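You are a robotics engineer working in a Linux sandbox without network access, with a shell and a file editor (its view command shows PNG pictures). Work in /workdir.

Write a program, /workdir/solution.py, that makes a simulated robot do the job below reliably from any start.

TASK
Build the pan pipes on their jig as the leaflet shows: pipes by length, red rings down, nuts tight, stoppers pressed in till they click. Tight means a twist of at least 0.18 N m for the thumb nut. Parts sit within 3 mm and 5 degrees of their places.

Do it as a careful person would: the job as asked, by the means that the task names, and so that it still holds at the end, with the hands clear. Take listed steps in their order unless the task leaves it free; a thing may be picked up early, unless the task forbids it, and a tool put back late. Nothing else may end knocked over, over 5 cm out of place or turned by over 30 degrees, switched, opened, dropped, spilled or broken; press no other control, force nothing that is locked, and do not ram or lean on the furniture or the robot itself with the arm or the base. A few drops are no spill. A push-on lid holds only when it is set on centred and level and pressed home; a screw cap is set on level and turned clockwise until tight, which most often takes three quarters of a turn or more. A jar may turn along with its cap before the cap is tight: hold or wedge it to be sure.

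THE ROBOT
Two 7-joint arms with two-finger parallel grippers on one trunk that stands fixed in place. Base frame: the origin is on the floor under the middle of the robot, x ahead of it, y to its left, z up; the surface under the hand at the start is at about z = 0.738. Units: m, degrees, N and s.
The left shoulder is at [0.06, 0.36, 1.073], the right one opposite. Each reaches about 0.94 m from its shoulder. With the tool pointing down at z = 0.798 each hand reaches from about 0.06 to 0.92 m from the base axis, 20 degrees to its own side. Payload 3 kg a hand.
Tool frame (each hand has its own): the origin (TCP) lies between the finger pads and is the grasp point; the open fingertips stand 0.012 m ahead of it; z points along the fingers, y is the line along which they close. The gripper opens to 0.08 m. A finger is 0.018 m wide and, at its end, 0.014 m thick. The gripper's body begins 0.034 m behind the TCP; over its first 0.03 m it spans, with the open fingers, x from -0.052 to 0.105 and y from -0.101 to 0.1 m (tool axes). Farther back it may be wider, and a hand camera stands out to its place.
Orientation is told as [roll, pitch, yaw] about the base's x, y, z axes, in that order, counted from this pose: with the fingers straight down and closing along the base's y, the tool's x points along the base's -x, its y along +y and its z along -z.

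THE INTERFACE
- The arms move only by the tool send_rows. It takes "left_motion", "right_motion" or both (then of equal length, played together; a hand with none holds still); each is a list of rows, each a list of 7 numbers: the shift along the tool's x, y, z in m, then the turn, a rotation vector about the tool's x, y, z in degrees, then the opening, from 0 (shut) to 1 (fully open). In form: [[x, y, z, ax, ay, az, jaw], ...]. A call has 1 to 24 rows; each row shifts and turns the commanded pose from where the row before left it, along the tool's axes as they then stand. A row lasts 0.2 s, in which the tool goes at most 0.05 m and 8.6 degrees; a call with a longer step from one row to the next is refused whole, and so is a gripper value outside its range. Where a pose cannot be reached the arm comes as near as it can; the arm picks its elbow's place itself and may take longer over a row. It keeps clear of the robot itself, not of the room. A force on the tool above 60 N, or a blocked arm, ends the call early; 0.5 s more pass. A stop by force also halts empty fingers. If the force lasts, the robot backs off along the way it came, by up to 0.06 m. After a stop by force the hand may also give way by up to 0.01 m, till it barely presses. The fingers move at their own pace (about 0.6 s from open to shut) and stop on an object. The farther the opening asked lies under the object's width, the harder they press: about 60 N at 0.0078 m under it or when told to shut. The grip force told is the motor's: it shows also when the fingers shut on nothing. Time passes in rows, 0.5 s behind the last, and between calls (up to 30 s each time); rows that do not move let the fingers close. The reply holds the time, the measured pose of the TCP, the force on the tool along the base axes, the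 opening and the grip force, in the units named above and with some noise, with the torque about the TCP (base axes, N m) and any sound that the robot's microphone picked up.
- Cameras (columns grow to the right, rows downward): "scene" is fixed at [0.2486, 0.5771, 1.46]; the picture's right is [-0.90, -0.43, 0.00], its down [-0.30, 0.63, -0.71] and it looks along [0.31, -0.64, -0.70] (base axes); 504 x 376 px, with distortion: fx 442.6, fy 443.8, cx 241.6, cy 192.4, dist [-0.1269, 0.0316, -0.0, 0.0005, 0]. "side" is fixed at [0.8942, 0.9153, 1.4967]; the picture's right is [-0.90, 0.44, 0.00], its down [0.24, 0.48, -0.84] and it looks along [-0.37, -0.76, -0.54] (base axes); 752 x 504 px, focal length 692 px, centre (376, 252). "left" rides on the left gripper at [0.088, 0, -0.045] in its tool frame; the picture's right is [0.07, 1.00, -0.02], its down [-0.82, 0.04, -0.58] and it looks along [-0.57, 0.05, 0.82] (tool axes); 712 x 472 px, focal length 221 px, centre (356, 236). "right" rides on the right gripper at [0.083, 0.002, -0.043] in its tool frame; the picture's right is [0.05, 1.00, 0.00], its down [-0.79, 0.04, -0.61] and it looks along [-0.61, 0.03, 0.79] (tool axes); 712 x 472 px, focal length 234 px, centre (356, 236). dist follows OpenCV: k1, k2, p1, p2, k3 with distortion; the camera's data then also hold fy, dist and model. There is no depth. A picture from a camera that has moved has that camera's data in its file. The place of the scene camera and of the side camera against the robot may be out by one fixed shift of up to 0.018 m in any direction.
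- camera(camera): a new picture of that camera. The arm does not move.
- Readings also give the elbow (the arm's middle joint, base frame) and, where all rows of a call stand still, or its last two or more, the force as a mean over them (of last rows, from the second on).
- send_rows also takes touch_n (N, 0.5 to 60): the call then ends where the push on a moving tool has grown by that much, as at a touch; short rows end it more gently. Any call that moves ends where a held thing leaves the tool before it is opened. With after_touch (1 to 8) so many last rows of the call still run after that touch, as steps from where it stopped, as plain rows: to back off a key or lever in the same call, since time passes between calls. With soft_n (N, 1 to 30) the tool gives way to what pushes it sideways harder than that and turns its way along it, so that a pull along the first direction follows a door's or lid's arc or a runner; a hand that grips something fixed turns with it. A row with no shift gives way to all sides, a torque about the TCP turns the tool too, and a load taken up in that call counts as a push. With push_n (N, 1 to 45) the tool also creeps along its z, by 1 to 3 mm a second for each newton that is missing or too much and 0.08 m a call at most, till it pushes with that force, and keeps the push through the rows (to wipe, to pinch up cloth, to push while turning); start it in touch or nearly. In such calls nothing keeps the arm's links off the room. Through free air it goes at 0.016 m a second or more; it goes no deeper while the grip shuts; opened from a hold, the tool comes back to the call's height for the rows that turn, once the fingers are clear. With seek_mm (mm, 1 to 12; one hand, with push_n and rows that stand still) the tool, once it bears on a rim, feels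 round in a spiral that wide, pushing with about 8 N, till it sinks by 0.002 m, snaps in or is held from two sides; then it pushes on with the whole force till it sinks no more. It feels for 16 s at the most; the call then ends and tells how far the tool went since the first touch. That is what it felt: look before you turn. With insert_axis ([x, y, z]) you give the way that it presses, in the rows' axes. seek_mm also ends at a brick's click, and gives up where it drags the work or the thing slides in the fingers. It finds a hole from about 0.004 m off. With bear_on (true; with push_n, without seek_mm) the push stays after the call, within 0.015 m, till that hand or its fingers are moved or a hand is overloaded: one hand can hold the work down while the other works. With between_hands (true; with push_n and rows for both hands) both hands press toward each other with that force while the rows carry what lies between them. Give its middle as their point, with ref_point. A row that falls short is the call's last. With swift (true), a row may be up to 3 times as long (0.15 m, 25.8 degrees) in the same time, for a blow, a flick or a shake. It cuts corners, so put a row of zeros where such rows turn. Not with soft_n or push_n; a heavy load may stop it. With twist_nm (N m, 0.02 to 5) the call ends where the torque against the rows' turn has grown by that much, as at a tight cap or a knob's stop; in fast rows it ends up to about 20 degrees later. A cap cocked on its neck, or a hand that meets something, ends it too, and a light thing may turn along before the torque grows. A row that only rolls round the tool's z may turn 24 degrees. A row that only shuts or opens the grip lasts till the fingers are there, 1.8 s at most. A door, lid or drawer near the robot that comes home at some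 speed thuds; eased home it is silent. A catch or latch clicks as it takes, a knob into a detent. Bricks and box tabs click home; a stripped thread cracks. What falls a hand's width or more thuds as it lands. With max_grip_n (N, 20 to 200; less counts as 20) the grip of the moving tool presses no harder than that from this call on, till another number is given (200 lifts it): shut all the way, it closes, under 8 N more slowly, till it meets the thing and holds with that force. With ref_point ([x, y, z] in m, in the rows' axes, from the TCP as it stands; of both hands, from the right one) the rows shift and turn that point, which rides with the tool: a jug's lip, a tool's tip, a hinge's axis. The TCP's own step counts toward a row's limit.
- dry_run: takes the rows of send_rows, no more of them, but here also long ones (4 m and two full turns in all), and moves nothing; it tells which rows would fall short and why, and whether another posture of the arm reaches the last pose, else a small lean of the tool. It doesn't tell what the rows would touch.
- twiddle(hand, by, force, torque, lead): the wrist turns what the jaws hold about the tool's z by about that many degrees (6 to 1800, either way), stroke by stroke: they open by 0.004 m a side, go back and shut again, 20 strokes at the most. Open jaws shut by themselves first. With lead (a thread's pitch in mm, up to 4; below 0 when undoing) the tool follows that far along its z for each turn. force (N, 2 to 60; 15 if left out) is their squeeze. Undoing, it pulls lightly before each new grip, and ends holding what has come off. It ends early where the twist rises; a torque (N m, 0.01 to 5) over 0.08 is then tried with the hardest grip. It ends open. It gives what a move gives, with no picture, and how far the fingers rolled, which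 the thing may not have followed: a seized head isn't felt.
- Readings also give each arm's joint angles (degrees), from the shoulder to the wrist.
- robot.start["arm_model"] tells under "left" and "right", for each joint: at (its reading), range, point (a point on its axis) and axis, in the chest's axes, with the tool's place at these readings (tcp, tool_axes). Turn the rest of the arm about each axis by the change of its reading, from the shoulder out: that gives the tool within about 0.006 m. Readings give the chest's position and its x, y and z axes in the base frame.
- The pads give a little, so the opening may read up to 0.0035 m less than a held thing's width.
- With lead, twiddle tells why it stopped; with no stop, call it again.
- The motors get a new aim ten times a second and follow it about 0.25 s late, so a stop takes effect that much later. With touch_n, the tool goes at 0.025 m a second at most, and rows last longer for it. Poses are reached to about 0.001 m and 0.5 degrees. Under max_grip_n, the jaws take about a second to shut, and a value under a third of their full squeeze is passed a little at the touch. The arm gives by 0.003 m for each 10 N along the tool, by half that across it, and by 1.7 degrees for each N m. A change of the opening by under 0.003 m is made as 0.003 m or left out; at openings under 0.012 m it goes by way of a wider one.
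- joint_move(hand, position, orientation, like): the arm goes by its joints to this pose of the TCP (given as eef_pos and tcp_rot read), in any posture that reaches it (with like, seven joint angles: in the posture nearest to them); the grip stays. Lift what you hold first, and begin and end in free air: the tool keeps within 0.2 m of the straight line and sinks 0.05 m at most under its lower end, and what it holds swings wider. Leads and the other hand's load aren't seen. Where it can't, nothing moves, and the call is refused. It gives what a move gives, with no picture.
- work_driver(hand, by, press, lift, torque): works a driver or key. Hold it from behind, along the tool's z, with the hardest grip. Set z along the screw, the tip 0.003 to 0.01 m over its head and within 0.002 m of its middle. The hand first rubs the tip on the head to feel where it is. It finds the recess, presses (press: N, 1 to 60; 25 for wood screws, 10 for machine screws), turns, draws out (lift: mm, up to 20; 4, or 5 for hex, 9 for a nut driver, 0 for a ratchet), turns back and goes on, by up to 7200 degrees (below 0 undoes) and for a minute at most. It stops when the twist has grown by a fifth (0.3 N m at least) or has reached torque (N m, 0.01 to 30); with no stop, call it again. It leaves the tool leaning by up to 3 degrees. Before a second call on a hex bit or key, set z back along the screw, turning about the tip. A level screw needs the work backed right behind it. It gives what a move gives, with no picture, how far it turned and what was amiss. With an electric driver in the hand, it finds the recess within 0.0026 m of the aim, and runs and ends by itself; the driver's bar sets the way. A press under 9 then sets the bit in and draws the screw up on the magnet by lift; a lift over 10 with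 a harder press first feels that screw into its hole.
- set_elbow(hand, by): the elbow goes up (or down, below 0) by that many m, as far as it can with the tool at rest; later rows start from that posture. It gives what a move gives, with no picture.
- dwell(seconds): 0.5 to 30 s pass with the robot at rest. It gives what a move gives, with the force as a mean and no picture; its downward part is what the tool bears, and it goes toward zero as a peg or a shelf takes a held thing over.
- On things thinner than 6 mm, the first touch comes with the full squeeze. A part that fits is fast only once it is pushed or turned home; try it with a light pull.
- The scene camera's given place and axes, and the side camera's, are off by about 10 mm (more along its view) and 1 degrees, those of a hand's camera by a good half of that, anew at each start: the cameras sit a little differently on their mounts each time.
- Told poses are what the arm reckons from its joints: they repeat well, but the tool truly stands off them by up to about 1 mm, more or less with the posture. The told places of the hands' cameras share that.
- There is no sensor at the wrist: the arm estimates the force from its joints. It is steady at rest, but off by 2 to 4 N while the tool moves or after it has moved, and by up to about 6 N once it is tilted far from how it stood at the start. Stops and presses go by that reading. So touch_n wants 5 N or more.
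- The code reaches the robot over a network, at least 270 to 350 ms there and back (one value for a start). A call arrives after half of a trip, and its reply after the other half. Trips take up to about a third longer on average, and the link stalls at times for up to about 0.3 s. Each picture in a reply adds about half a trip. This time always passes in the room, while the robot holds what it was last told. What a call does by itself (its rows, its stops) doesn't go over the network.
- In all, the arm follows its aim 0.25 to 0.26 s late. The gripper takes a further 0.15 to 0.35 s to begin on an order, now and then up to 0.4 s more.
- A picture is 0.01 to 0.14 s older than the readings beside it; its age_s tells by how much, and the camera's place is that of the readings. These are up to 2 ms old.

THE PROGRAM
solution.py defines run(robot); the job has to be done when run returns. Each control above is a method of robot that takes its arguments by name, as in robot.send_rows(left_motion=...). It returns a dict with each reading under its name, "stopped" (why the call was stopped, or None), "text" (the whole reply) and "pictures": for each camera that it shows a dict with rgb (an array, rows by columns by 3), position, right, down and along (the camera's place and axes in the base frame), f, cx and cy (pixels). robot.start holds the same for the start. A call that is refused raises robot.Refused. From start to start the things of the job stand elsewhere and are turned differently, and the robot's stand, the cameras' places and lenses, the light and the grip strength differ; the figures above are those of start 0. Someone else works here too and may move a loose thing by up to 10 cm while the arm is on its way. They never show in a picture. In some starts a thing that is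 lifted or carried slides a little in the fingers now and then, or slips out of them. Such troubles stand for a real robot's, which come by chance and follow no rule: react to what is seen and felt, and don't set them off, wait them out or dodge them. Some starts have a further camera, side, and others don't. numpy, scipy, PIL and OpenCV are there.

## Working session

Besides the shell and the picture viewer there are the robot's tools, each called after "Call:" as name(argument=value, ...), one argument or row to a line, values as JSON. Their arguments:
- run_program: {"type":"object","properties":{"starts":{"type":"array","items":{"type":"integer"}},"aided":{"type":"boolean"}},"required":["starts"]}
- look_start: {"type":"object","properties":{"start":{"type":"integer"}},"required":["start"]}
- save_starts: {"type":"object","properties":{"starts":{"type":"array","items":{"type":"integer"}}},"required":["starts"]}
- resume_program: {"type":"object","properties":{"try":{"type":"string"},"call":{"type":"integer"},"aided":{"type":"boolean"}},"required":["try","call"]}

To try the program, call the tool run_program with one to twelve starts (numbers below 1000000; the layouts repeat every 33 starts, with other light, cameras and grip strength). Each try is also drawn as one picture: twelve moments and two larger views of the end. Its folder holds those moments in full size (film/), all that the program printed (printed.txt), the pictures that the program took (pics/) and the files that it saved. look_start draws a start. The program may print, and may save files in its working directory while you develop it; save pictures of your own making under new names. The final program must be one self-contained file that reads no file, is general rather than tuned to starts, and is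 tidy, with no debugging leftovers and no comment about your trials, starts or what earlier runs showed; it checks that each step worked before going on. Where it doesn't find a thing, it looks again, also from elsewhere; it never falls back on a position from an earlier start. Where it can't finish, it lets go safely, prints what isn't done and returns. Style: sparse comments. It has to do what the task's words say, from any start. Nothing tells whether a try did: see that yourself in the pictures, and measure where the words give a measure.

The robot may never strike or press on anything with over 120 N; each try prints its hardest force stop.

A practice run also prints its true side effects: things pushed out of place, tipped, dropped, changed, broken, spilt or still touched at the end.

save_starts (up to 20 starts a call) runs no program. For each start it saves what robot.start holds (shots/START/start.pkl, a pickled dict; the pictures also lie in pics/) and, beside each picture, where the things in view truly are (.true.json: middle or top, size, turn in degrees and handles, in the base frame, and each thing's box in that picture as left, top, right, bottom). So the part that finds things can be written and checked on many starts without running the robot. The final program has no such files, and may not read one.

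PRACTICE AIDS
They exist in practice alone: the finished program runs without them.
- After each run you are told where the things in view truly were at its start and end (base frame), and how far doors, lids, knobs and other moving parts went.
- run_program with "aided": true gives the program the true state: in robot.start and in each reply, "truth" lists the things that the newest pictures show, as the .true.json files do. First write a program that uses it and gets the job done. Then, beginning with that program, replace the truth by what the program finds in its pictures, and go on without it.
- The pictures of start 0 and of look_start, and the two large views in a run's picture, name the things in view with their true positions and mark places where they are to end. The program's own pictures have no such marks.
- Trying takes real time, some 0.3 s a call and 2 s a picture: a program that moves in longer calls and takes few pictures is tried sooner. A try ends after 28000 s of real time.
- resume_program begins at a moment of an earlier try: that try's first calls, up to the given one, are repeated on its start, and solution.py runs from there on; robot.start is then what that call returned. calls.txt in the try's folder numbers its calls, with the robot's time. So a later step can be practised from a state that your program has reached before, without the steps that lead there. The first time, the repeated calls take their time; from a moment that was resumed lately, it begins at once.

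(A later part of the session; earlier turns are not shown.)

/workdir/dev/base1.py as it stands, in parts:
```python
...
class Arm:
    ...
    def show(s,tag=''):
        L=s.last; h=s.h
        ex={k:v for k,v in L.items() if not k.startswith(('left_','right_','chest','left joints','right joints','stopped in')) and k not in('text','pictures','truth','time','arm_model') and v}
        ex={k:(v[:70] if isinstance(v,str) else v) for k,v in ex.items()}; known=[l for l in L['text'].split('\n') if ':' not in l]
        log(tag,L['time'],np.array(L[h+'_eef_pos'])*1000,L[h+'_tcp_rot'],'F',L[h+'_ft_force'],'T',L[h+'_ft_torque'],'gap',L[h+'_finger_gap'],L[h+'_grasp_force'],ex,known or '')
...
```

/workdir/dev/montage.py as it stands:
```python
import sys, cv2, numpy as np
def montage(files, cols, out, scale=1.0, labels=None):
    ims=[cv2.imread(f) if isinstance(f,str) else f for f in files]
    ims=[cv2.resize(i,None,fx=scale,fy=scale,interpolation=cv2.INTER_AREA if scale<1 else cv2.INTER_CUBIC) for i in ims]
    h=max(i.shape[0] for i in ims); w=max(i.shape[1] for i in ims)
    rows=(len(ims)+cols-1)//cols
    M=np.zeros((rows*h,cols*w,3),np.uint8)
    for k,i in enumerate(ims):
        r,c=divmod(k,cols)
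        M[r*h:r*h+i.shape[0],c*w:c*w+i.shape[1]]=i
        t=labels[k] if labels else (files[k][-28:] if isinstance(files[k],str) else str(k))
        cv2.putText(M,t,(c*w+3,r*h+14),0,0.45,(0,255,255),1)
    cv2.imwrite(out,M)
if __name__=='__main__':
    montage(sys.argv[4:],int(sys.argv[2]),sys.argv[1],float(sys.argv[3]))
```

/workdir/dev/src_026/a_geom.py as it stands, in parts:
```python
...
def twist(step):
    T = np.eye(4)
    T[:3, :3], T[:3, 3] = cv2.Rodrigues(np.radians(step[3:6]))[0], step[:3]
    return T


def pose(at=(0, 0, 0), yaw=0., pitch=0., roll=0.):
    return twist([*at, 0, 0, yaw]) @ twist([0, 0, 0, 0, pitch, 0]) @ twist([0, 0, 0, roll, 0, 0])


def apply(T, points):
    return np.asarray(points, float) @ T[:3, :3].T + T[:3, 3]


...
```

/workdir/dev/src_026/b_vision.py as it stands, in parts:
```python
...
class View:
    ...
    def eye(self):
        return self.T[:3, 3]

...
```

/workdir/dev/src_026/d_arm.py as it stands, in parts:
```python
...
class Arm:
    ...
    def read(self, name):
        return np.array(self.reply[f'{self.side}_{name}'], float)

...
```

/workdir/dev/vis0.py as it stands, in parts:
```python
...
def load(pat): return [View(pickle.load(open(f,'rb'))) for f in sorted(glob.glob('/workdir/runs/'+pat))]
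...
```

View /workdir/dev/m.png

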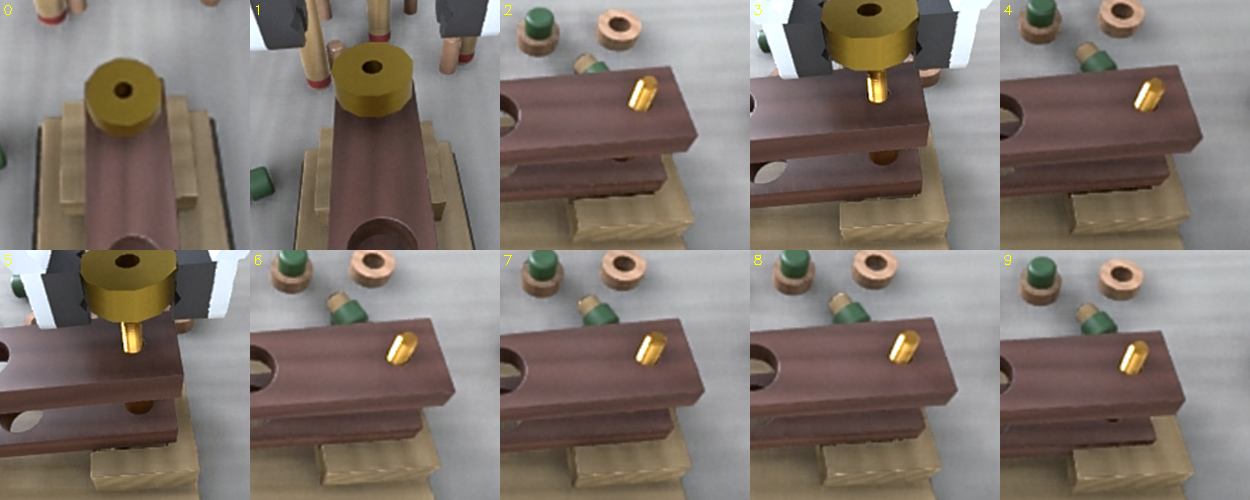

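```bash
cd /workdir/dev; ./dr '026_start1[38]' -a; grep -n "GONE" ../runs/026_start13/log.txt | head -5
```

```text
== 026_start13 2597.1 #1353 END real 3003s
#56 post band [-26,-7,51]: v019*** pos@[-12,-45,21]y-1t76 c26r:pos c9 GONE pos@[158,80,34]y7t0 c9
#137 plain band [-68,-25,52]: v034 pla@[-73,-26,9]y-0t0 c19 !plain band is not held as planned' c24 GONE v040 pla@[-72,-28,8]y0t0 c31
#221 right nut [167,-23,166]: v049 nut@[152,-30,6]y0t0 c8 GONE v052 nut@[151,-30,6]y0t0 c9 GONE v055 nut@[151,-30,6]y0t0 c11 GONE v058 nut@[151,-30,6]y0t0 c14 GONE v061 c17 GONE v064 c19 GONE v067 c21 GONE v070 c26 GONE v073 c26
#495 left nut: !nut could not be taken') v108 nut@[152,-30,6]y0t0 c9 GONE v111 nut@[151,-31,6]y0t0 c17 GONE v114 nut@[151,-31,6]y0t0 c13 GONE v117 nut@[73,4,16]y0t0 c13 GONE v120 c17 GONE v123 c14 GONE v126 c15 GONE v129 c18 GONE v132 c19 GONE v135 c26 GONE !n ..SKIP
#678 pipe 2 REAL: v155* pip@[290,-140,90]y0t0 c25
#706 pipe 2 REAL: v159********* None !no pipe 2 is within reach') !SKIP
#1027 stop 4 [-20,23,160]: v218 sto@[-20,21,11]y0t0 c7
#1200 stop 7 [-136,-65,195]: v240********* c18r:sto c12 c17
== 026_start18 2654.5 #1236 END real 3303s
#55 post band [71,-21,55]: v019*** pos@[78,-10,39]y-5t15 c19
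#115 plain band [-49,34,54]: v031 pla@[-66,42,9]y-7t2 c14
#261 left nut [141,-72,171]: v046*** nut@[145,-9,6]y0t0 None !no nut is within reach') !SKIP
#572 stop 1 [106,-55,312]: v100 sto@[208,-61,8]y23t93 c23
#651 stop 2 [27,-40,288]: v109 sto@[-108,-47,8]y-73t93 c17r:sto c13
#848 stop 5: !right arm was stopped: stopped in  c23r:sto c16
#882 stop 5 [-150,-37,230]: v133 sto@[-141,-37,8]y-108t93 c21r:sto c18 c21r:sto !grip missed stopper') v139********* sto@[-232,46,8]y-178t93 c24r:sto c19
#1167 stop 8 [-147,-10,190]: v171 sto@[-47,-13,8]y128t93 c48r:sto c14
[(('nut', 'SKIP'), 1), (('nut', 'ok'), 1), (('nut:', 'SKIP'), 1), (('pipe', 'SKIP'), 1), (('pipe', 'ok'), 1), (('plai', 'ok'), 2), (('post', 'ok'), 2), (('stop', 'ok'), 7)]
127: 232.9 #94   GONE [('post band', [89.0, 74.0, 36.0])]
234: 391.6 #180   GONE [('plain band', [-141.0, -29.0, 7.0])]
312: 514.0 #241   GONE [('nut', [151.0, -27.0, 6.0])]
326: 527.0 #250   GONE [('nut', [151.0, -27.0, 6.0])]
339: 540.1 #259   GONE [('nut', [151.0, -27.0, 6.0])]
```

```bash
cd /workdir/dev; ./lg 026_start13 225 252; ./cv 5 026_start13:49:152,-30,6:45:nut :50:152,-30,6:45:nut :51:152,-30,6:45:nut :53:152,-30,6:45:nut :54:152,-30,6:45:nut 026_start18:46:145,-9,6:45:nut :47:145,-9,6:45:nut :48:145,-9,6:45:nut :49:145,-9,6:45:nut :50:145,-9,6:45:nut
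```

```text
 487.8 #227 fold [ 23. -18. 2. 133. 0. 65. 24.] [-17. -50. -1. 156. -0. 74. -18.]
 494.9 #231 look v049 left look_at
 494.9 #231 FOUND nut [152, -30, 6] yaw 0 tilt 0
 494.9 #231 search [('nut', 1, [152.0, -30.0, 6.0])] missing []
 494.9 #231 search [] missing []
 494.9 #231 PLAN 0s ('right', 'nut', 1, 'cost 8', 'at', [152.0, -30.0, 6.0], '[662.1 -41.6 760.8 | 0.0 0.0 0.0]', 'open 37.5', 'build', '[696.7 -342.0 840.5 | 155.0 0.0 0.0]')
 501.8 #234 fold [ -2. -20. 24. 132. 9. 66. 18.] [-18. -50. -1. 156. -0. 74. -18.]
 510.3 #238 look v050 right observe
 514.0 #241 look v051 right observe
 514.0 #241 GONE [('nut', [151.0, -27.0, 6.0])]
 514.0 #241 search [] missing ['nut']
 514.0 #241 reached False [-3.24 -0.25 0. 0. 0. 0. ]
 519.1 #243 SWING -26 [ 8. 48. 30. 58. -6. 104. 33.]
 519.1 #244 look v052 right look_at
 519.1 #244 FOUND nut [151, -30, 6] yaw 0 tilt 0
 519.1 #244 search [('nut', 1, [151.0, -30.0, 6.0])] missing []
 519.1 #244 search [] missing []
 519.1 #244 PLAN 0s ('right', 'nut', 1, 'cost 9', 'at', [151.0, -30.0, 6.0], '[662.0 -42.2 760.8 | 0.0 0.0 0.0]', 'open 37.5', 'build', '[696.7 -342.0 840.5 | 155.0 0.0 0.0]')
 523.6 #247 look v053 right observe
 527.0 #250 look v054 right observe
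 527.0 #250 GONE [('nut', [151.0, -27.0, 6.0])]
 527.0 #250 search [] missing ['nut']
 527.0 #250 reached False [-3.31 0.57 0. 0. 0. 0. ]
```

View /workdir/dev/m.png

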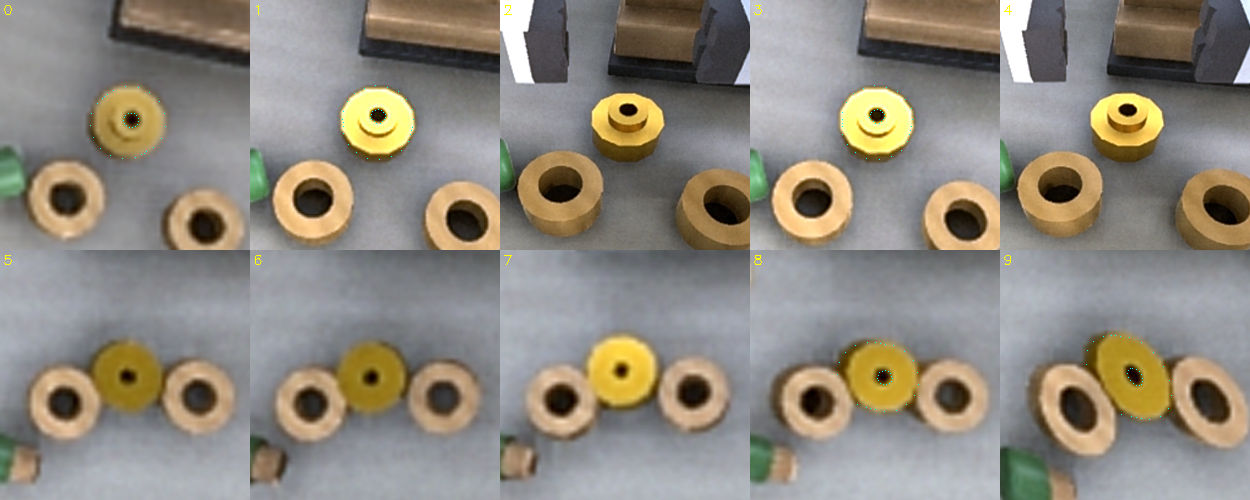

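```bash
cd /workdir/dev; ./dr '01[4-9]_*' '02*' -a | grep -E "REAL|^==" | grep -B1 REAL | grep -v "^--" | cut -c1-170; echo; ./dr '02*' -a | grep -E "nut " | grep -v REAL | cut -c1-150
```

```text
#308 right nut [-218,-16,192]: v066 nut@[-218,-18,6]y0t0 nut@[-218,-18,6]y0t0 c15
#192 right nut [-120,-105,167]: v048** nut@[-106,-109,83]y0t0 None !no nut is within reach') !SKIP
#225 left nut: !fingers were stopped on way to nut c14
#108 right nut [-298,30,93]: v031 nut@[-299,30,6]y0t0 c7
#244 left nut [215,-4,171]: v039 nut@[216,-1,6]y0t0 c4r:pip c18
#303 left nut [130,-103,130]: c10 !nut does not go in')
#221 right nut [167,-23,166]: v049 nut@[152,-30,6]y0t0 c8 GONE v052 nut@[151,-30,6]y0t0 c9 GONE v055 nut@[151,-30,6]y0t0 c11 GONE v058 nut@[151,-30,6]
#495 left nut: !nut could not be taken') v108 nut@[152,-30,6]y0t0 c9 GONE v111 nut@[151,-31,6]y0t0 c17 GONE v114 nut@[151,-31,6]y0t0 c13 GONE v117 nut
#261 left nut [141,-72,171]: v046*** nut@[145,-9,6]y0t0 None !no nut is within reach') !SKIPTraceback (most recent call last):
  File "/workdir/dev/./dr", line 7, in <module>
    for l in open(run+'/log.txt'):
             ~~~~^^^^^^^^^^^^^^^^
FileNotFoundError: [Errno 2] No such file or directory: '/workdir/runs/015_start1/log.txt'
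```

```bash
cd /workdir/dev; ./dr '01[6-9]_*' '02*' -a 2>&1| grep -E "REAL|^==" | grep -B1 REAL | grep -v "^--" | cut -c1-150; ls ../runs | grep -E "^01[6-9]|^02" | cut -c1-3 | uniq -c | tr '\n' ' '
```

```text
      1 016       1 017       6 018       8 019       4 020       1 021       2 022       6 023       8 024      12 025       6 026 
```

```bash
cd /workdir/dev; ./dr '01[89]_*' '02*' -a 2>&1| grep -E "REAL|^==" | grep -B1 REAL | grep -v "^--" | cut -c1-130
```

```text
== 020_start19 3371.5 #1600 END real 3450s
#418 left nut REAL: v074 nut@[203,-6,6]y0t0 nut@[203,-6,6]y0t0 c13
#1220 stop 6 REAL: v190** sto@[-223,35,11]y-81t180 sto@[-223,35,11]y-81t180 c21r:sto c22 c21
== 023_start10 1394.2 #651 END real 1560s
#263 pipe 5 REAL: v061* pip@[-310,-133,61]y0t0 c11
#359 pipe 5 REAL: v076*** pip@[-158,28,8]y0t91 c39r:pip c21r:pip c13 c16
#489 pipe 7 REAL: v100*** pip@[-155,-163,9]y-28t91 c5r:pip c28r:pip c17r:pip c10 c12
== 024_start9 1408.4 #565 END real 1560s
#218 post band REAL: v041 pla@[-164,74,12]y0t0 c10r:pla c8r:pla c8r:pla c8r:pla c8r:pla c8r:pla c8r:pla c8r:pla c8r:pla c8r:pla !p
== 026_start13 2597.1 #1353 END real 3003s
#678 pipe 2 REAL: v155* pip@[290,-140,90]y0t0 c25
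#706 pipe 2 REAL: v159********* None !no pipe 2 is within reach') !SKIP
== 026_start19 2278.4 #1147 END real 2969s
#570 stop 1 REAL: v082********* sto@[-37,-25,11]y-81t180 c10
```

```bash
cd /workdir/dev; W=170 ./lg 026_start19 560 570 a | grep -v -E "look|SWING"; echo; W=170 ./lg 026_start13 672 678 a; echo;  W=170 ./lg 026_start13 694 706 a | grep -v -E "look|SWING"; echo; W=260 ./lg 026_start18 838 848 a | grep -v look
```

```text
1072.9 #562 . r 8 [ 551.8 -178.8 801.6] [15.3, -0.1, -0.1] F [-0.2, 0.7, 1.6] Tz -0.02 gap 28.3 0.1 
1075.2 #564 . r 4 [ 551.7 -179.1 797.5] [15.3, -0.1, -0.1] F [-1.5, 0.8, 0.9] Tz -0.06 gap 28.3 0.1 
1076.2 #565 . r 1 [ 552.4 -178.2 795.9] [14.8, -0.1, -0.1] F [-0.8, -0.6, 0.3] Tz -0.05 gap 28.3 0.2 
1079.4 #566 . r 12 {'touch_n': 6} [ 552. -178.7 775.3] [14.8, -0.1, -0.1] F [-1.9, 0.4, 2.3] Tz -0.07 gap 28.3 0.0 
1079.4 #566 descend left 0.1 off [ 0.01 -0.44]
1079.4 #566 reached True [ 0.19 -0.13 -0.19 0. 0. 0. ]
1082.1 #567 . r 3 {'max_grip_n': 38} [ 551.9 -178.7 775.2] [14.8, -0.1, -0.1] F [-1.9, 0.4, 2.3] Tz -0.06 gap 15.0 38.4 
1083.7 #568 . r 4 [ 552.2 -178.4 801.4] [14.8, -0.1, -0.1] F [-0.6, 0.8, 1.7] Tz -0.11 gap 15.0 39.1 
1083.7 #568 picked gap 15.0 of 16.4
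1087.4 #570 . r 23 [ 568.8 -149.1 1063.8] [33.9, 0.1, -0.2] F [-1.7, 0.7, 0.2] Tz -0.1 gap 9.1 0.1 row 13 (right hand): the held thing left the tool; the commanded thud 
1087.4 #570 TROUBLE Slip('the stopper slipped out of the fingers') 

1243.6 #672 . r 4 [793.5 85.6 952.3] [60.1, -35.0, 0.0] F [2.5, -1.7, -1.1] Tz 0.05 gap 28.9 0.0 
1244.6 #673 . r 1 [793.5 86. 951. ] [60.1, -35.0, 0.0] F [2.2, -1.5, -0.9] Tz 0.07 gap 28.9 0.0 
1248.4 #674 . r 15 {'touch_n': 6} [793.6 85.8 917.8] [60.1, -35.0, 0.0] F [0.3, -1.1, 0.0] Tz -0.06 gap 28.9 0.0 
1248.4 #674 descend left -0.0 off [-0.29 0.08]
1248.4 #674 reached True [-1.98 -2.09 -0.21 0. 0. 0. ]
1250.7 #675 . r 3 {'max_grip_n': 28} [793.6 85.8 917.9] [60.1, -35.0, 0.0] F [0.5, -1.2, 0.1] Tz -0.05 gap 17.2 27.3 
1252.5 #676 . r 5 [793.8 85.8 956.2] [60.1, -35.0, 0.0] F [0.9, -0.6, -1.9] Tz -0.12 gap 17.2 26.7 
1252.5 #676 picked gap 17.2 of 17.4
1254.4 #678 . r 24 [ 793.5 86.4 1064.4] [60.1, -35.0, 0.1] F [1.3, -1.4, 1.0] Tz 0.02 gap 5.5 0.0 row 5 (right hand): the held thing left the tool; the commanded thud 
1254.4 #678 TROUBLE Slip('the pipe 2 slipped out of the fingers') 

1288.4 #694 . r 24 [ 782.3 70.7 1106.7] [58.1, -34.0, 0.2] F [0.5, -0.8, -0.3] Tz -0.11 gap 29.1 0.0 
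1291.0 #695 . r 8 [ 795. 85. 1033.8] [59.7, -35.1, 0.2] F [1.4, -0.5, 1.1] Tz -0.05 gap 29.1 0.0 
1295.0 #698 . r 8 [794.6 86.2 956.6] [59.8, -35.1, 0.1] F [1.6, -0.3, -0.8] Tz 0.05 gap 29.1 0.0 
1297.2 #700 . r 4 [794.2 85.3 954.3] [59.7, -35.1, 0.2] F [1.5, 0.0, -1.0] Tz 0.06 gap 29.1 0.2 
1298.3 #701 . r 1 [792.6 84.7 951.5] [60.4, -34.9, -0.3] F [1.2, -0.8, -0.6] Tz 0.0 gap 29.1 0.1 
1301.9 #702 . r 14 {'touch_n': 6} [792.9 84.5 919.2] [60.3, -34.9, -0.2] F [0.9, 0.0, 0.4] Tz -0.08 gap 29.1 0.0 
1301.9 #702 descend left -0.0 off [-0.5 -0.47]
1301.9 #702 reached True [-0.48 0.09 1.21 0. 0. 0. ]
1303.9 #703 . r 3 {'max_grip_n': 28} [792.9 84.5 919.3] [60.3, -34.9, -0.2] F [0.9, -0.1, 0.4] Tz -0.07 gap 17.2 27.1 
1305.7 #704 . r 5 [793. 84.4 957.4] [60.4, -34.9, -0.3] F [0.7, -1.2, -2.2] Tz -0.01 gap 17.2 27.1 
1305.7 #704 picked gap 17.2 of 17.4
1307.7 #706 . r 24 [ 792.7 84.5 1058.7] [60.3, -34.9, -0.3] F [1.6, -0.7, -0.6] Tz -0.08 gap 0.0 7.4 row 4 (right hand): the held thing left the tool; the commanded 
1307.7 #706 TROUBLE Slip('the pipe 2 slipped out of the fingers') 

1766.1 #838 . l 10 {'touch_n': 6} [682.2 146.8 932.1] [82.0, -0.1, 0.0] F [-0.5, 0.7, 5.2] Tz 0.02 gap 0.0 25.6 
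1766.1 #838 descend left 1.9 off [ 0.42 -0.21]
1768.2 #839 . l 6 {'push_n': 15} [683.5 146.8 931.8] [82.0, 0.0, -0.2] F [-0.6, 1.4, 15.1] Tz -0.05 gap 0.0 25.5 
1770.3 #840 . l 6 {'push_n': 25} [683.2 146.2 931.7] [82.0, 0.0, -0.6] F [0.2, 1.6, 25.3] Tz -0.04 gap 0.0 24.5 
1772.3 #841 . l 6 {'push_n': 35} [683.7 145.8 931.5] [82.0, 0.0, -1.0] F [-0.1, 2.5, 34.6] Tz -0.01 gap 0.0 25.3 
1774.4 #842 . l 6 {'push_n': 45} [683.2 146.5 930.5] [82.0, 0.1, -1.3] F [-0.9, 0.6, 46.0] Tz -0.14 gap 0.0 25.4 snap 
1776.8 #843 . l 8 [676.8 149.1 954.7] [82.0, -0.1, 0.1] F [-1.4, 2.0, -0.1] Tz -0.01 gap 0.0 24.7 
1776.8 #843 pushed 0.3 True
1776.8 #843 STEP fit the stopper of pipe 5 real 2276s
1776.8 #843 PLAN 13s ('right', 'stopper', 0, 'cost 20', 'at', [-147.0, -32.0, 8.0], '[632.2 -16.5 768.8 | 23.2 -8.0 0.1]', 'open 34.4', 'rest', '[537.9 -46.5 768.8 | 67.5 -8.0 0.1]')
1794.8 #845 . l 21 [ 471.1 170.2 1112.1] [0.1, 0.1, -0.2] F [0.8, 0.4, 1.7] Tz 0.14 gap 0.0 25.0 
1796.9 #846 . l 0 {'hand': 'left', 'position': [0.335, 0.45, 1.112685498213726], 'orientation': [0.0, 0.0, 0.0], 'like': [-18, -50, 0, 156, 0, 75, -18]} [ 334.5 450.3 1113. ] [-0.1, -0.1, 0.0] F [1.0, 1.8, 1.9] Tz -0.06 gap 0.0 24.9 
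1796.9 #846 fold [-11. -22. 32. 132. 13. 67. 15.] [-18. -50. -0. 155. -0. 75. -18.]
1799.4 #848 . r 11 [ 402.9 -146.2 1086.6] [-5.9, 38.2, 11.0] F [1.5, -2.4, -2.5] Tz -0.29 gap 21.0 0.1 row 3 (right hand): the arm was blocked (forearm on something ou 
1799.4 #848 TROUBLE Trouble('the right arm was stopped: stopped in row 3 (right hand): the arm was blocked (forearm on something outside); the commanded pose is now the measured one') 
```

```bash
cd /workdir/dev; W=330 ./lg 026_start18 824 837 a | grep -v look; W=200 ./lg 026_start18 849 858 a | grep -v look; grep -n -E "^8(3[0-5]|4[6-8])" ../runs/026_start18/calls.txt | cut -c1-200; tail -5 ../runs/026_start18/printed.txt
```

```text
1736.2 #824 . r 4 [682.6 139.2 928.3] [97.1, -48.3, -0.1] F [1.4, -0.6, -1.9] Tz -0.18 gap 15.0 32.3 
1737.3 #825 . r 1 [683.3 138.9 927. ] [96.3, -47.8, 0.2] F [2.4, -1.4, -2.9] Tz -0.08 gap 15.0 32.8 
1740.3 #826 . r 11 {'touch_n': 6} [683.4 138.6 915.5] [96.5, -47.9, -0.1] F [1.9, -0.7, -1.9] Tz -0.01 gap 15.0 33.2 row 11 (right hand): the force on the tool changed by as much as 
1740.3 #826 descend left 1.3 off [ 0.53 -0.6 ]
1740.3 #826 inserted True [-0.68 -0.54 1.25 -0.07 0.1 0. ]
1741.8 #827 . r 2 [683.4 138.6 915.4] [96.5, -47.9, -0.1] F [2.0, -0.6, -2.9] Tz -0.02 gap 21.0 0.0 
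1743.6 #828 . r 5 [683.2 139. 947.5] [96.5, -47.9, -0.1] F [2.3, -3.1, -3.8] Tz -0.18 gap 21.0 0.1 
1749.6 #830 . r 24 [ 471.5 -170.7 1113.3] [0.1, 0.1, -0.3] F [1.0, -0.5, -1.2] Tz -0.24 gap 21.0 0.1 
1750.7 #831 . r 1 [ 471.7 -170.6 1113.6] [0.1, 0.1, -0.3] F [1.0, -0.6, -1.3] Tz -0.23 gap 21.0 0.0 
1752.9 #832 . r 0 {'hand': 'right', 'position': [0.335, -0.45, 1.112685498213726], 'orientation': [0.0, 0.0, 0.0], 'like': [-18, -50, 0, 156, 0, 75, -18]} [ 403.9 -147.6 1065.3] [-5.8, 38.7, 11.7] F [2.1, -0.6, -1.1] Tz -0.1 gap 21.0 0.1 ght hand): the arm was blocked; the commanded pose is now the me 
1752.9 #832 fold [-98. 29. 130. 130. -24. 71. 44.] [-81. 30. 107. 129. 5. 84. 43.]
1758.9 #834 . l 24 [681.1 146.7 995.5] [81.5, 0.0, -0.3] F [2.0, 1.3, 1.9] Tz 0.03 gap 0.0 25.2 
1760.6 #835 . l 4 [681.3 146.8 947.8] [81.5, 0.0, -0.3] F [0.7, 2.2, 1.8] Tz 0.02 gap 0.0 25.0 
1762.2 #836 . l 4 [681.7 146.7 943.1] [81.5, 0.0, -0.3] F [-1.2, 2.1, 2.4] Tz 0.05 gap 0.0 25.0 
1763.3 #837 . l 1 [681.4 147.4 941. ] [82.0, 0.0, 0.2] F [0.4, 1.7, 2.8] Tz 0.05 gap 0.0 25.0 
1801.0 #849 . r 4 [ 402.9 -146.1 1086.6] [-5.9, 38.2, 10.9] F [1.6, -2.5, -2.4] Tz -0.26 gap 21.0 0.0 
1802.7 #850 . l 4 [ 334.5 450.3 1113. ] [-0.1, 0.0, 0.0] F [-1.0, 2.7, 0.8] Tz 0.06 gap 0.0 24.8 
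1807.7 #851 . r 0 {'hand': 'right', 'position': [0.335, -0.45, 1.112685498213726], 'orientation': [0.0, 0.0, 0.0], 'like': [-18, -50, 0, 156, 0, 75, -18]} [ 335.2 -450. 1112.9] [0.0, -0.1, 0.0] F [1.6
1807.7 #851 fold [-84. 28. 111. 127. 7. 86. 42.] [-17. -50. -1. 155. -0. 75. -18.]
1807.7 #851 PLAN 15s ('right', 'stopper', 0, 'cost 23', 'at', [-147.0, -32.0, 8.0], '[632.5 -16.4 770.1 | 23.2 -20.0 0.1]', 'open 34.4', 'rest', '[564.3 -98.4 770.1 | 67.5 -20.0 0.1]')
1828.1 #853 . r 24 [ 632.3 -16.2 1044.5] [23.1, -20.2, 0.0] F [0.3, -2.7, -1.3] Tz -0.04 gap 34.2 0.0 
1830.7 #854 . r 9 [631.9 -15.8 884.3] [23.1, -20.1, 0.0] F [1.6, 0.2, -0.1] Tz -0.2 gap 34.2 0.0 
1834.2 #857 . r 8 [632.4 -16. 795.6] [24.1, -20.1, 0.0] F [0.1, -1.7, -1.1] Tz -0.2 gap 34.2 0.1 
830:830 1749.6 s send_rows
831:831 1750.7 s send_rows
832:832 1752.9 s joint_move
833:833 1753.3 s dry_run
834:834 1758.9 s send_rows
835:835 1760.6 s send_rows
846:846 1796.9 s joint_move
847:847 1797.3 s dry_run
848:848 1799.4 s send_rows
fit the stopper of pipe 5: the right arm was stopped: stopped in row 3 (right hand): the arm was blocked (forearm on something outside); the commanded pose is now the measured one
fit the stopper of pipe 5: the stopper slipped out of the fingers
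fit the stopper of pipe 5: the grip missed the stopper
fit the stopper of pipe 8: the stopper slipped out of the fingers
The pan pipes are built.
```

```bash
cd /workdir/dev; W=200 ./lg 026_start18 800 824 a | grep -E "SWING|PLAN|DRY|fold|\. r (1[0-9]|2[0-9])"; grep -h SWING ../runs/02[3-6]*/log.txt ../runs/01[89]*/log.txt | awk '{v=$4<0?-$4:$4; h[int(v/15)*15]++} END{for(k in h) print k,h[k]}' | sort -n | tr '\n' ';'; grep -l "blocked" ../runs/0[12]*/log.txt; grep -H "blocked" ../runs/0[12]*/printed.txt | cut -c1-220 | head
```

```text
1697.1 #800 . r 11 {'touch_n': 6} [ 566.8 -100.7 768.6] [-8.3, -23.2, -0.2] F [0.7, 1.2, -0.5] Tz -0.09 gap 15.3 33.1 row 11 (right hand): the force on the tool changed by as much as 
1700.4 #802 PLAN 0s ('right', 'stopper', 0, 'cost 13', 'at', [-223.0, 46.0, 8.0], '[571.6 -99.7 768.4 | 6.7 45.0 0.0]', 'open 28.4', 'build', '[682.2 139.1 914.3 | 96.8 -48.0 0.0]')
1704.9 #804 . r 16 [571.9 -99.7 883.7] [6.9, 45.3, 0.2] F [-1.0, -1.3, 0.0] Tz -0.26 gap 28.2 0.0 
1704.9 #804 SWING -29 [ -1. 52. 34. 78. -8. 100. 27.]
1704.9 #805 PLAN 0s ('right', 'stopper', 0, 'cost 13', 'at', [-224.0, 46.0, 8.0], '[570.9 -102.6 768.4 | -7.7 45.0 -0.0]', 'open 28.4', 'build', '[682.2 139.1 914.3 | 96.8 -48.0 0.0]')
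1707.9 #807 SWING -27 [-6. 48. 33. 85. 0. 92. 35.]
1711.4 #810 SWING -30 [-4. 57. 31. 83. -4. 86. 33.]
1718.1 #814 . r 12 {'touch_n': 6} [ 571. -101.8 768.5] [-7.1, 44.8, -0.4] F [0.4, -1.2, -0.8] Tz -0.29 gap 28.2 0.0 
1727.5 #818 . r 24 [613.9 76.9 993.5] [71.9, -26.2, 0.3] F [2.1, -2.4, -1.9] Tz 0.03 gap 15.0 33.0 
1729.9 #819 SWING -66 [-18. 64. 71. 95. -22. 34. -57.]
1733.9 #822 . r 11 [682.2 139.2 933.3] [97.1, -48.2, -0.1] F [0.5, -0.4, -3.7] Tz -0.22 gap 15.0 33.1 
1733.9 #822 SWING -71 [-10. 73. 67. 79. -24. 38. -63.]
15 129;30 212;45 69;60 15;75 7;../runs/014_start0/log.txt
../runs/014_start3/log.txt
../runs/026_start18/log.txt
../runs/014_start0/printed.txt:fit the pipe 4: the right arm was stopped: stopped in row 14 (right hand): the arm was blocked (forearm on something outside); the commanded pose is now the measured one
../runs/014_start0/printed.txt:fit the pipe 4: the right arm was stopped: stopped in row 3 (right hand): the arm was blocked (forearm on something outside); the commanded pose is now the measured one
../runs/014_start0/printed.txt:fit the pipe 4: the right arm was stopped: stopped in row 3 (right hand): the arm was blocked (forearm on something outside); the commanded pose is now the measured one
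../runs/014_start0/printed.txt:fit the pipe 7: the right arm was stopped: stopped in row 19 (right hand): the arm was blocked (forearm on something outside); the commanded pose is now the measured one
../runs/014_start0/printed.txt:fit the pipe 7: the right arm was stopped: stopped in row 2 (right hand): the arm was blocked; the commanded pose is now the measured one
../runs/014_start0/printed.txt:fit the pipe 7: the right arm was stopped: stopped in row 4 (right hand): the arm was blocked (forearm on something outside); the commanded pose is now the measured one
../runs/014_start0/printed.txt:fit the pipe 7: the right arm was stopped: stopped in row 2 (right hand): the arm was blocked (forearm on something outside); the commanded pose is now the measured one
../runs/014_start0/printed.txt:fit the pipe 7: the right arm was stopped: stopped in row 2 (right hand): the arm was blocked (forearm on something outside); the commanded pose is now the measured one
../runs/014_start0/printed.txt:fit the pipe 7: the right arm was stopped: stopped in row 4 (right hand): the arm was blocked (forearm on something outside); the commanded pose is now the measured one
../runs/014_start3/printed.txt:fit the stopper of pipe 7: the right arm was stopped: stopped in row 22 (right hand): the arm was blocked (forearm on something outside); the commanded pose is now the measured one
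```

```bash
cd /workdir/runs/026_start18; ls | grep -v pkl; ls film pics | head -30; ls /workdir/shots; grep -n "Side effects\|side effect" -A3 printed.txt
```

```text
calls.txt
film
film.png
log.txt
pics
printed.txt
solution.py
film:
00_0s.png
01_63s.png
02_152s.png
03_250s.png
04_387s.png
05_595s.png
06_958s.png
07_1187s.png
08_1465s.png
09_1808s.png
10_2239s.png
11_2655s.png

pics:
000_left.json
000_left.png
000_right.json
000_right.png
000_scene.json
000_scene.png
000_side.json
000_side.png
006_right.json
006_right.png
008_right.json
008_right.png
011_right.json
011_right.png
013_right.json
0
1
10
11
13
14
15
16
17
18
19
2
3
33
34
35
36
37
4
40
43
5
6
66
67
7
8
9
```

```bash
cd /workdir/runs/026_start18; python3 -c "
import cv2,numpy as np
a=cv2.imread('film/09_1808s.png');b=cv2.imread('pics/000_side.png');print(a.shape,b.shape)
a=cv2.resize(a,None,fx=450/a.shape[0],fy=450/a.shape[0]);b=cv2.resize(b,None,fx=450/b.shape[0],fy=450/b.shape[0])
cv2.imwrite('/workdir/dev/m.png',np.hstack([a,b]))"
```

```text
(400, 640, 3) (504, 752, 3)
```

View /workdir/dev/m.png

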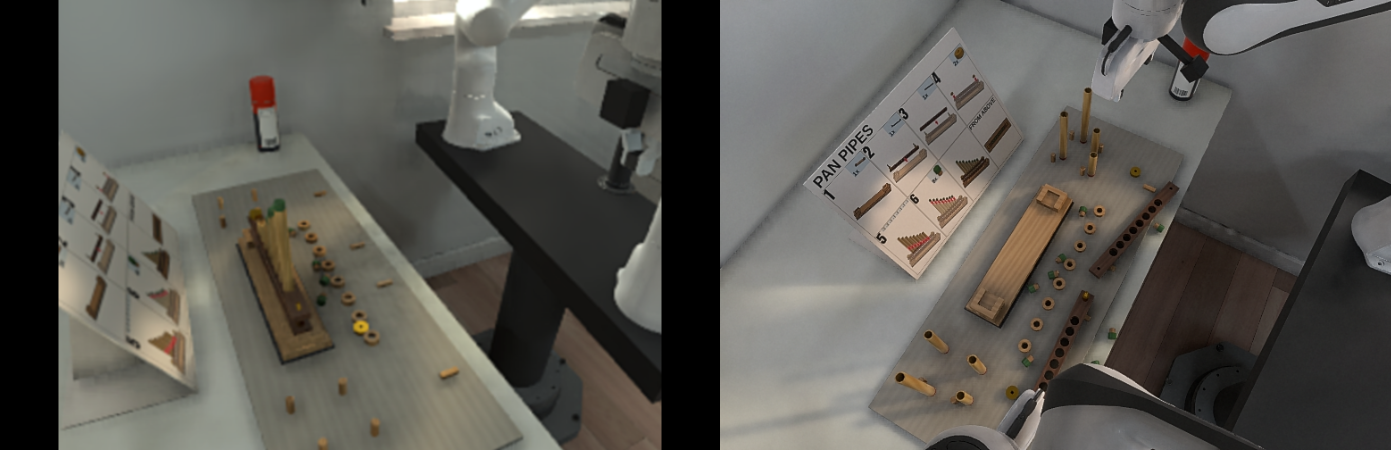

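```bash
cd /workdir/dev; cat lib.py | head -50; cat > t53.py <<'E'
from lib import *
import re,glob,pickle
S=pickle.load(open('/workdir/shots/18/start.pkl','rb')); M=S['arm_model']['right']
print({k:(v if k!='joints' else v[0]) for k,v in M.items()})
def fk(q):
    T=np.eye(4); P=[];A=[]
    for j,a in zip(M['joints'],q):
        p=np.array(j['point'])*1000; P.append(apply(T,p)+[0,0,1073]); A.append(T[:3,:3]@j['axis'])
        T=T@twist([*p,*(np.array(j['axis'])*(a-j['at']))])@pose(-p)
    return P,A
rows=[]
for f in sorted(glob.glob('/workdir/runs/01[489]*/log.txt')+glob.glob('/workdir/runs/02*/log.txt')):
    side=None
    for l in open(f):
        w=l.split()
        if len(w)<4: continue
        if w[2]=='.': side=w[3]
        elif w[2] in('fold','SWING') and side=='r':
            q=[float(x) for x in re.findall(r'-?\d+\.',l[l.index('['):])]
            for q in (q[:7],q[7:])[:1+(w[2]=='fold')]:
                P,A=fk(q); rows.append((P[3][1]-70*abs(A[3][1]),f[14:-8],w[1],w[2],P[3].round(),A[3].round(2),q))
rows.sort(key=lambda r:r[0])
for r in rows[:22]: print(round(r[0]),*r[1:])
print(len(rows),np.percentile([r[0] for r in rows],[1,5,20,50]))
E
OMP_NUM_THREADS=1 python3 t53.py
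```

```text
import glob,pickle,time,sys,os
sys.path.insert(0,'/workdir/dev')
exec('\n\n'.join(open(f).read() for f in sorted(glob.glob('/workdir/src/[a-y]_*.py'))))
from montage import montage
np.set_printoptions(precision=2,suppress=True,linewidth=170)
_FLIP=np.diag([-1.,1,-1,1])
def mkcam(cal=None):
    c=Camera()
    if cal is not None: c.mount=twist(np.r_[cal[:3]*1000,np.degrees(cal[3:6])])
    return c
def loadv(pat,cams):
    V=[]
    for f in sorted(glob.glob('/workdir/runs/'+pat)):
        P=pickle.load(open(f,'rb')); h='left' if '_left_' in f else 'right'; r=P['readings']
        T=pose(np.array(r[h+'_eef_pos'])*1000,*r[h+'_tcp_rot'][::-1])@_FLIP
        v=View(P,cams[h],hand_thing(T,r[h+'_finger_gap']*1000)); v.side=h; v.name=os.path.basename(f)[:-4]; v.truth=P.get('truth'); V.append(v)
    return V
def bgr(a): return np.ascontiguousarray(np.clip(a,0,255).astype(np.uint8)[...,::-1])
def draw(v,things,scene=(),k=3,m=25,crop=True,size=None):
    g=v.camera.gain if v.camera.gain is not None else 1.2
    uv=np.vstack([Trace([t],v,list(scene)+list(things)).uv for t in things]+[np.zeros((0,2))])
    if size and len(uv): k=float(np.clip(size/(np.ptp(uv,axis=0).max()+14),.3,8)); m=int(7*k)
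    im=cv2.resize(bgr(v.rgb*g*1.1),None,fx=k,fy=k,interpolation=cv2.INTER_CUBIC); uv=(uv+.5)*k-.5
    for u in uv: cv2.circle(im,tuple(int(round(x)) for x in u),1 if k>1.5 else 0,(255,255,0),-1)
    if crop and len(uv):
        lo=np.maximum(uv.min(0).astype(int)-m,0); hi=uv.max(0).astype(int)+m; im=im[lo[1]:hi[1],lo[0]:hi[0]]
    elif crop: im=cv2.resize(im,(150,100))
    return cv2.rotate(im,cv2.ROTATE_180)
CAL5=pickle.load(open('/workdir/dev/cal5.pkl','rb')); FR=pickle.load(open('/workdir/dev/frames.pkl','rb'))
STARTS=[1,3,4,7,8,14,17,18,33,36,43,67]
def load5(st):
    cams={h:mkcam(CAL5[st,h]) for h in('left','right')}
    V=loadv(f'005_start{st}/p*.pkl',cams); c,u,s=FR[st]
    rings=Thing('rings',pose(np.array(c)*1000-[0,0,10.2*s],heading(u)),s)
    for h in cams:
        g=rings.world([(x,y,0) for x in range(-200,201,10) for y in range(-50,51,10)])
        cams[h].gain=128/np.median(np.vstack([sample(v.rgb,v.project(g[v.shows(g)])) for v in V if v.side==h and 'cal' in v.name]),0)
    return V,rings
def load0(pat):
    cams={h:mkcam(np.load(f'/workdir/dev/cal0_{h}.npy')) for h in('left','right')}
    C=loadv('004_start0/p0[01][02]*cal.pkl',cams)
    rings=Thing('rings',pose([603.2,-24.1,747.7],82.78)@pose([0,100,0]),.975)
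    for h in cams:
        g=rings.world([(x,y,0) for x in range(-200,201,10) for y in range(-50,51,10)])
        cams[h].gain=128/np.median(np.vstack([sample(v.rgb,v.project(g[v.shows(g)])) for v in C if v.side==h]),0)
    return loadv(pat,cams),rings
def drawm(v,things,scene=(),size=300):
    T=Trace(list(things),v,scene); uv=T.uv
    w=T.weight; T.weight=np.eye(len(uv)); sc=T.match()[0]
    k=float(np.clip(size/(np.ptp(uv,axis=0).max()+10),.3,10)); m=int(5*k)
{'at': [18.69, 10.24, 5.57, 100.21, -1.1, 69.6, 24.49], 'range': [[-164.0, 164.0], [-99.0, 99.0], [-164.0, 164.0], [6.0, 174.0], [-164.0, 164.0], [-33.0, 179.0], [-209.0, 119.0]], 'point': [[0.06, -0.36, 0.0], [0.06, -0.36, 0.0], [0.1132, -0.342, 0.311], [0.1872, -0.3085, 0.2964], [0.5414, -0.1485, 0.2398], [0.5414, -0.1485, 0.2398], [0.6215, -0.112, 0.1328]], 'axis': [[0.0, 0.0, 1.0], [-0.3204, 0.9473, 0.0], [0.1685, 0.057, 0.9841], [-0.4094, 0.9122, 0.0173], [0.8526, 0.3893, -0.3486], [-0.4156, 0.9095, -0.0008], [0.0003, -0.0007, -1.0]], 'slides': [False, False, False, False, False, False, False], 'tcp': [0.6215, -0.112, 0.0328], 'tool_axes': [[-1.0, -0.0012, -0.0003], [-0.0012, 1.0, -0.0007], [0.0003, -0.0007, -1.0]]}Traceback (most recent call last):
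  File "/workdir/dev/t53.py", line 21, in <module>
    P,A=fk(q); rows.append((P[3][1]-70*abs(A[3][1]),f[14:-8],w[1],w[2],P[3].round(),A[3].round(2),q))
        ~~^^^
  File "/workdir/dev/t53.py", line 7, in fk
    for j,a in zip(M['joints'],q):
                   ~^^^^^^^^^^
KeyError: 'joints'
```

```bash
cd /workdir/dev; python3 - <<'E'
s=open('t53.py').read()
s=s.replace("print({k:(v if k!='joints' else v[0]) for k,v in M.items()})","M['joints']=[dict(at=a,point=p,axis=x) for a,p,x in zip(M['at'],M['point'],M['axis'])]")
open('t53.py','w').write(s)
E
OMP_NUM_THREADS=1 python3 t53.py
```

```text
-649 018_start3 #892 SWING [ 198. -603. 1241.] [0.26 0.64 0.72] [-76.0, 52.0, 66.0, 147.0, -68.0, 43.0, -81.0]
-638 014_start3 #664 SWING [ 243. -623. 1134.] [-0.02  0.21  0.98] [110.0, -78.0, -93.0, 129.0, -47.0, 50.0, -56.0]
-638 018_start3 #857 SWING [ 239. -612. 1178.] [-0.02  0.37  0.93] [110.0, -69.0, -96.0, 136.0, -53.0, 32.0, -38.0]
-620 018_start3 #860 SWING [ 276. -596. 1141.] [0.09 0.35 0.93] [118.0, -74.0, -104.0, 125.0, -54.0, 32.0, -44.0]
-607 014_start3 #666 SWING [ 288. -592. 1108.] [0.07 0.22 0.97] [120.0, -81.0, -100.0, 118.0, -49.0, 49.0, -60.0]
-585 014_start3 #655 SWING [ 292. -533. 1224.] [0.14 0.75 0.65] [130.0, -53.0, -126.0, 119.0, -27.0, 83.0, 35.0]
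-584 019_start9 #983 SWING [ 266. -539. 1252.] [-0.11  0.63  0.76] [-58.0, 52.0, 76.0, 132.0, -7.0, 21.0, -75.0]
-583 018_start0 #875 SWING [ 250. -536. 1272.] [-0.14  0.67  0.73] [-61.0, 48.0, 78.0, 142.0, -2.0, 10.0, -75.0]
-581 014_start0 #376 SWING [ 221. -526. 1304.] [-0.05  0.79  0.61] [-66.0, 39.0, 74.0, 127.0, -29.0, 43.0, -65.0]
-580 018_start3 #848 SWING [ 293. -527. 1229.] [0.12 0.76 0.64] [131.0, -52.0, -126.0, 119.0, -27.0, 83.0, 34.0]
-576 014_start0 #374 SWING [ 192. -520. 1325.] [-0.16  0.79  0.59] [-74.0, 36.0, 86.0, 124.0, -24.0, 52.0, -66.0]
-574 014_start3 #653 SWING [ 257. -519. 1279.] [-0.    0.79  0.61] [124.0, -43.0, -116.0, 120.0, -19.0, 90.0, 34.0]
-574 018_start3 #845 SWING [ 255. -517. 1283.] [0.01 0.8  0.6 ] [124.0, -42.0, -117.0, 121.0, -18.0, 90.0, 33.0]
-572 018_start0 #878 SWING [ 298. -527. 1222.] [-0.02  0.65  0.76] [-50.0, 56.0, 66.0, 131.0, -6.0, 11.0, -79.0]
-568 014_start3 #619 SWING [ 224. -518. 1307.] [-0.24  0.72  0.65] [115.0, -41.0, -95.0, 138.0, -0.0, 21.0, -71.0]
-567 019_start9 #986 SWING [ 309. -524. 1207.] [-0.01  0.62  0.78] [-48.0, 59.0, 66.0, 120.0, -9.0, 22.0, -79.0]
-566 023_start1 #692 SWING [ 312. -521. 1205.] [0.   0.64 0.77] [-47.0, 59.0, 64.0, 121.0, -12.0, 37.0, -94.0]
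-562 019_start9 #888 SWING [ 287. -521. 1244.] [-0.18  0.59  0.79] [-52.0, 54.0, 77.0, 127.0, -25.0, 24.0, -54.0]
-561 023_start1 #695 SWING [ 311. -514. 1214.] [-0.01  0.66  0.75] [-46.0, 57.0, 63.0, 122.0, -12.0, 37.0, -92.0]
-560 023_start1 #698 SWING [ 309. -512. 1219.] [-0.02  0.67  0.74] [-46.0, 56.0, 63.0, 122.0, -13.0, 37.0, -92.0]
-557 014_start3 #621 SWING [ 278. -507. 1267.] [-0.12  0.72  0.68] [129.0, -47.0, -111.0, 128.0, -5.0, 20.0, -74.0]
-555 018_start0 #804 SWING [ 259. -495. 1294.] [0.01 0.86 0.52] [-51.0, 38.0, 57.0, 147.0, -74.0, 32.0, -102.0]
1473 [-567.55 -474.4  -403.49 -372.77]
```

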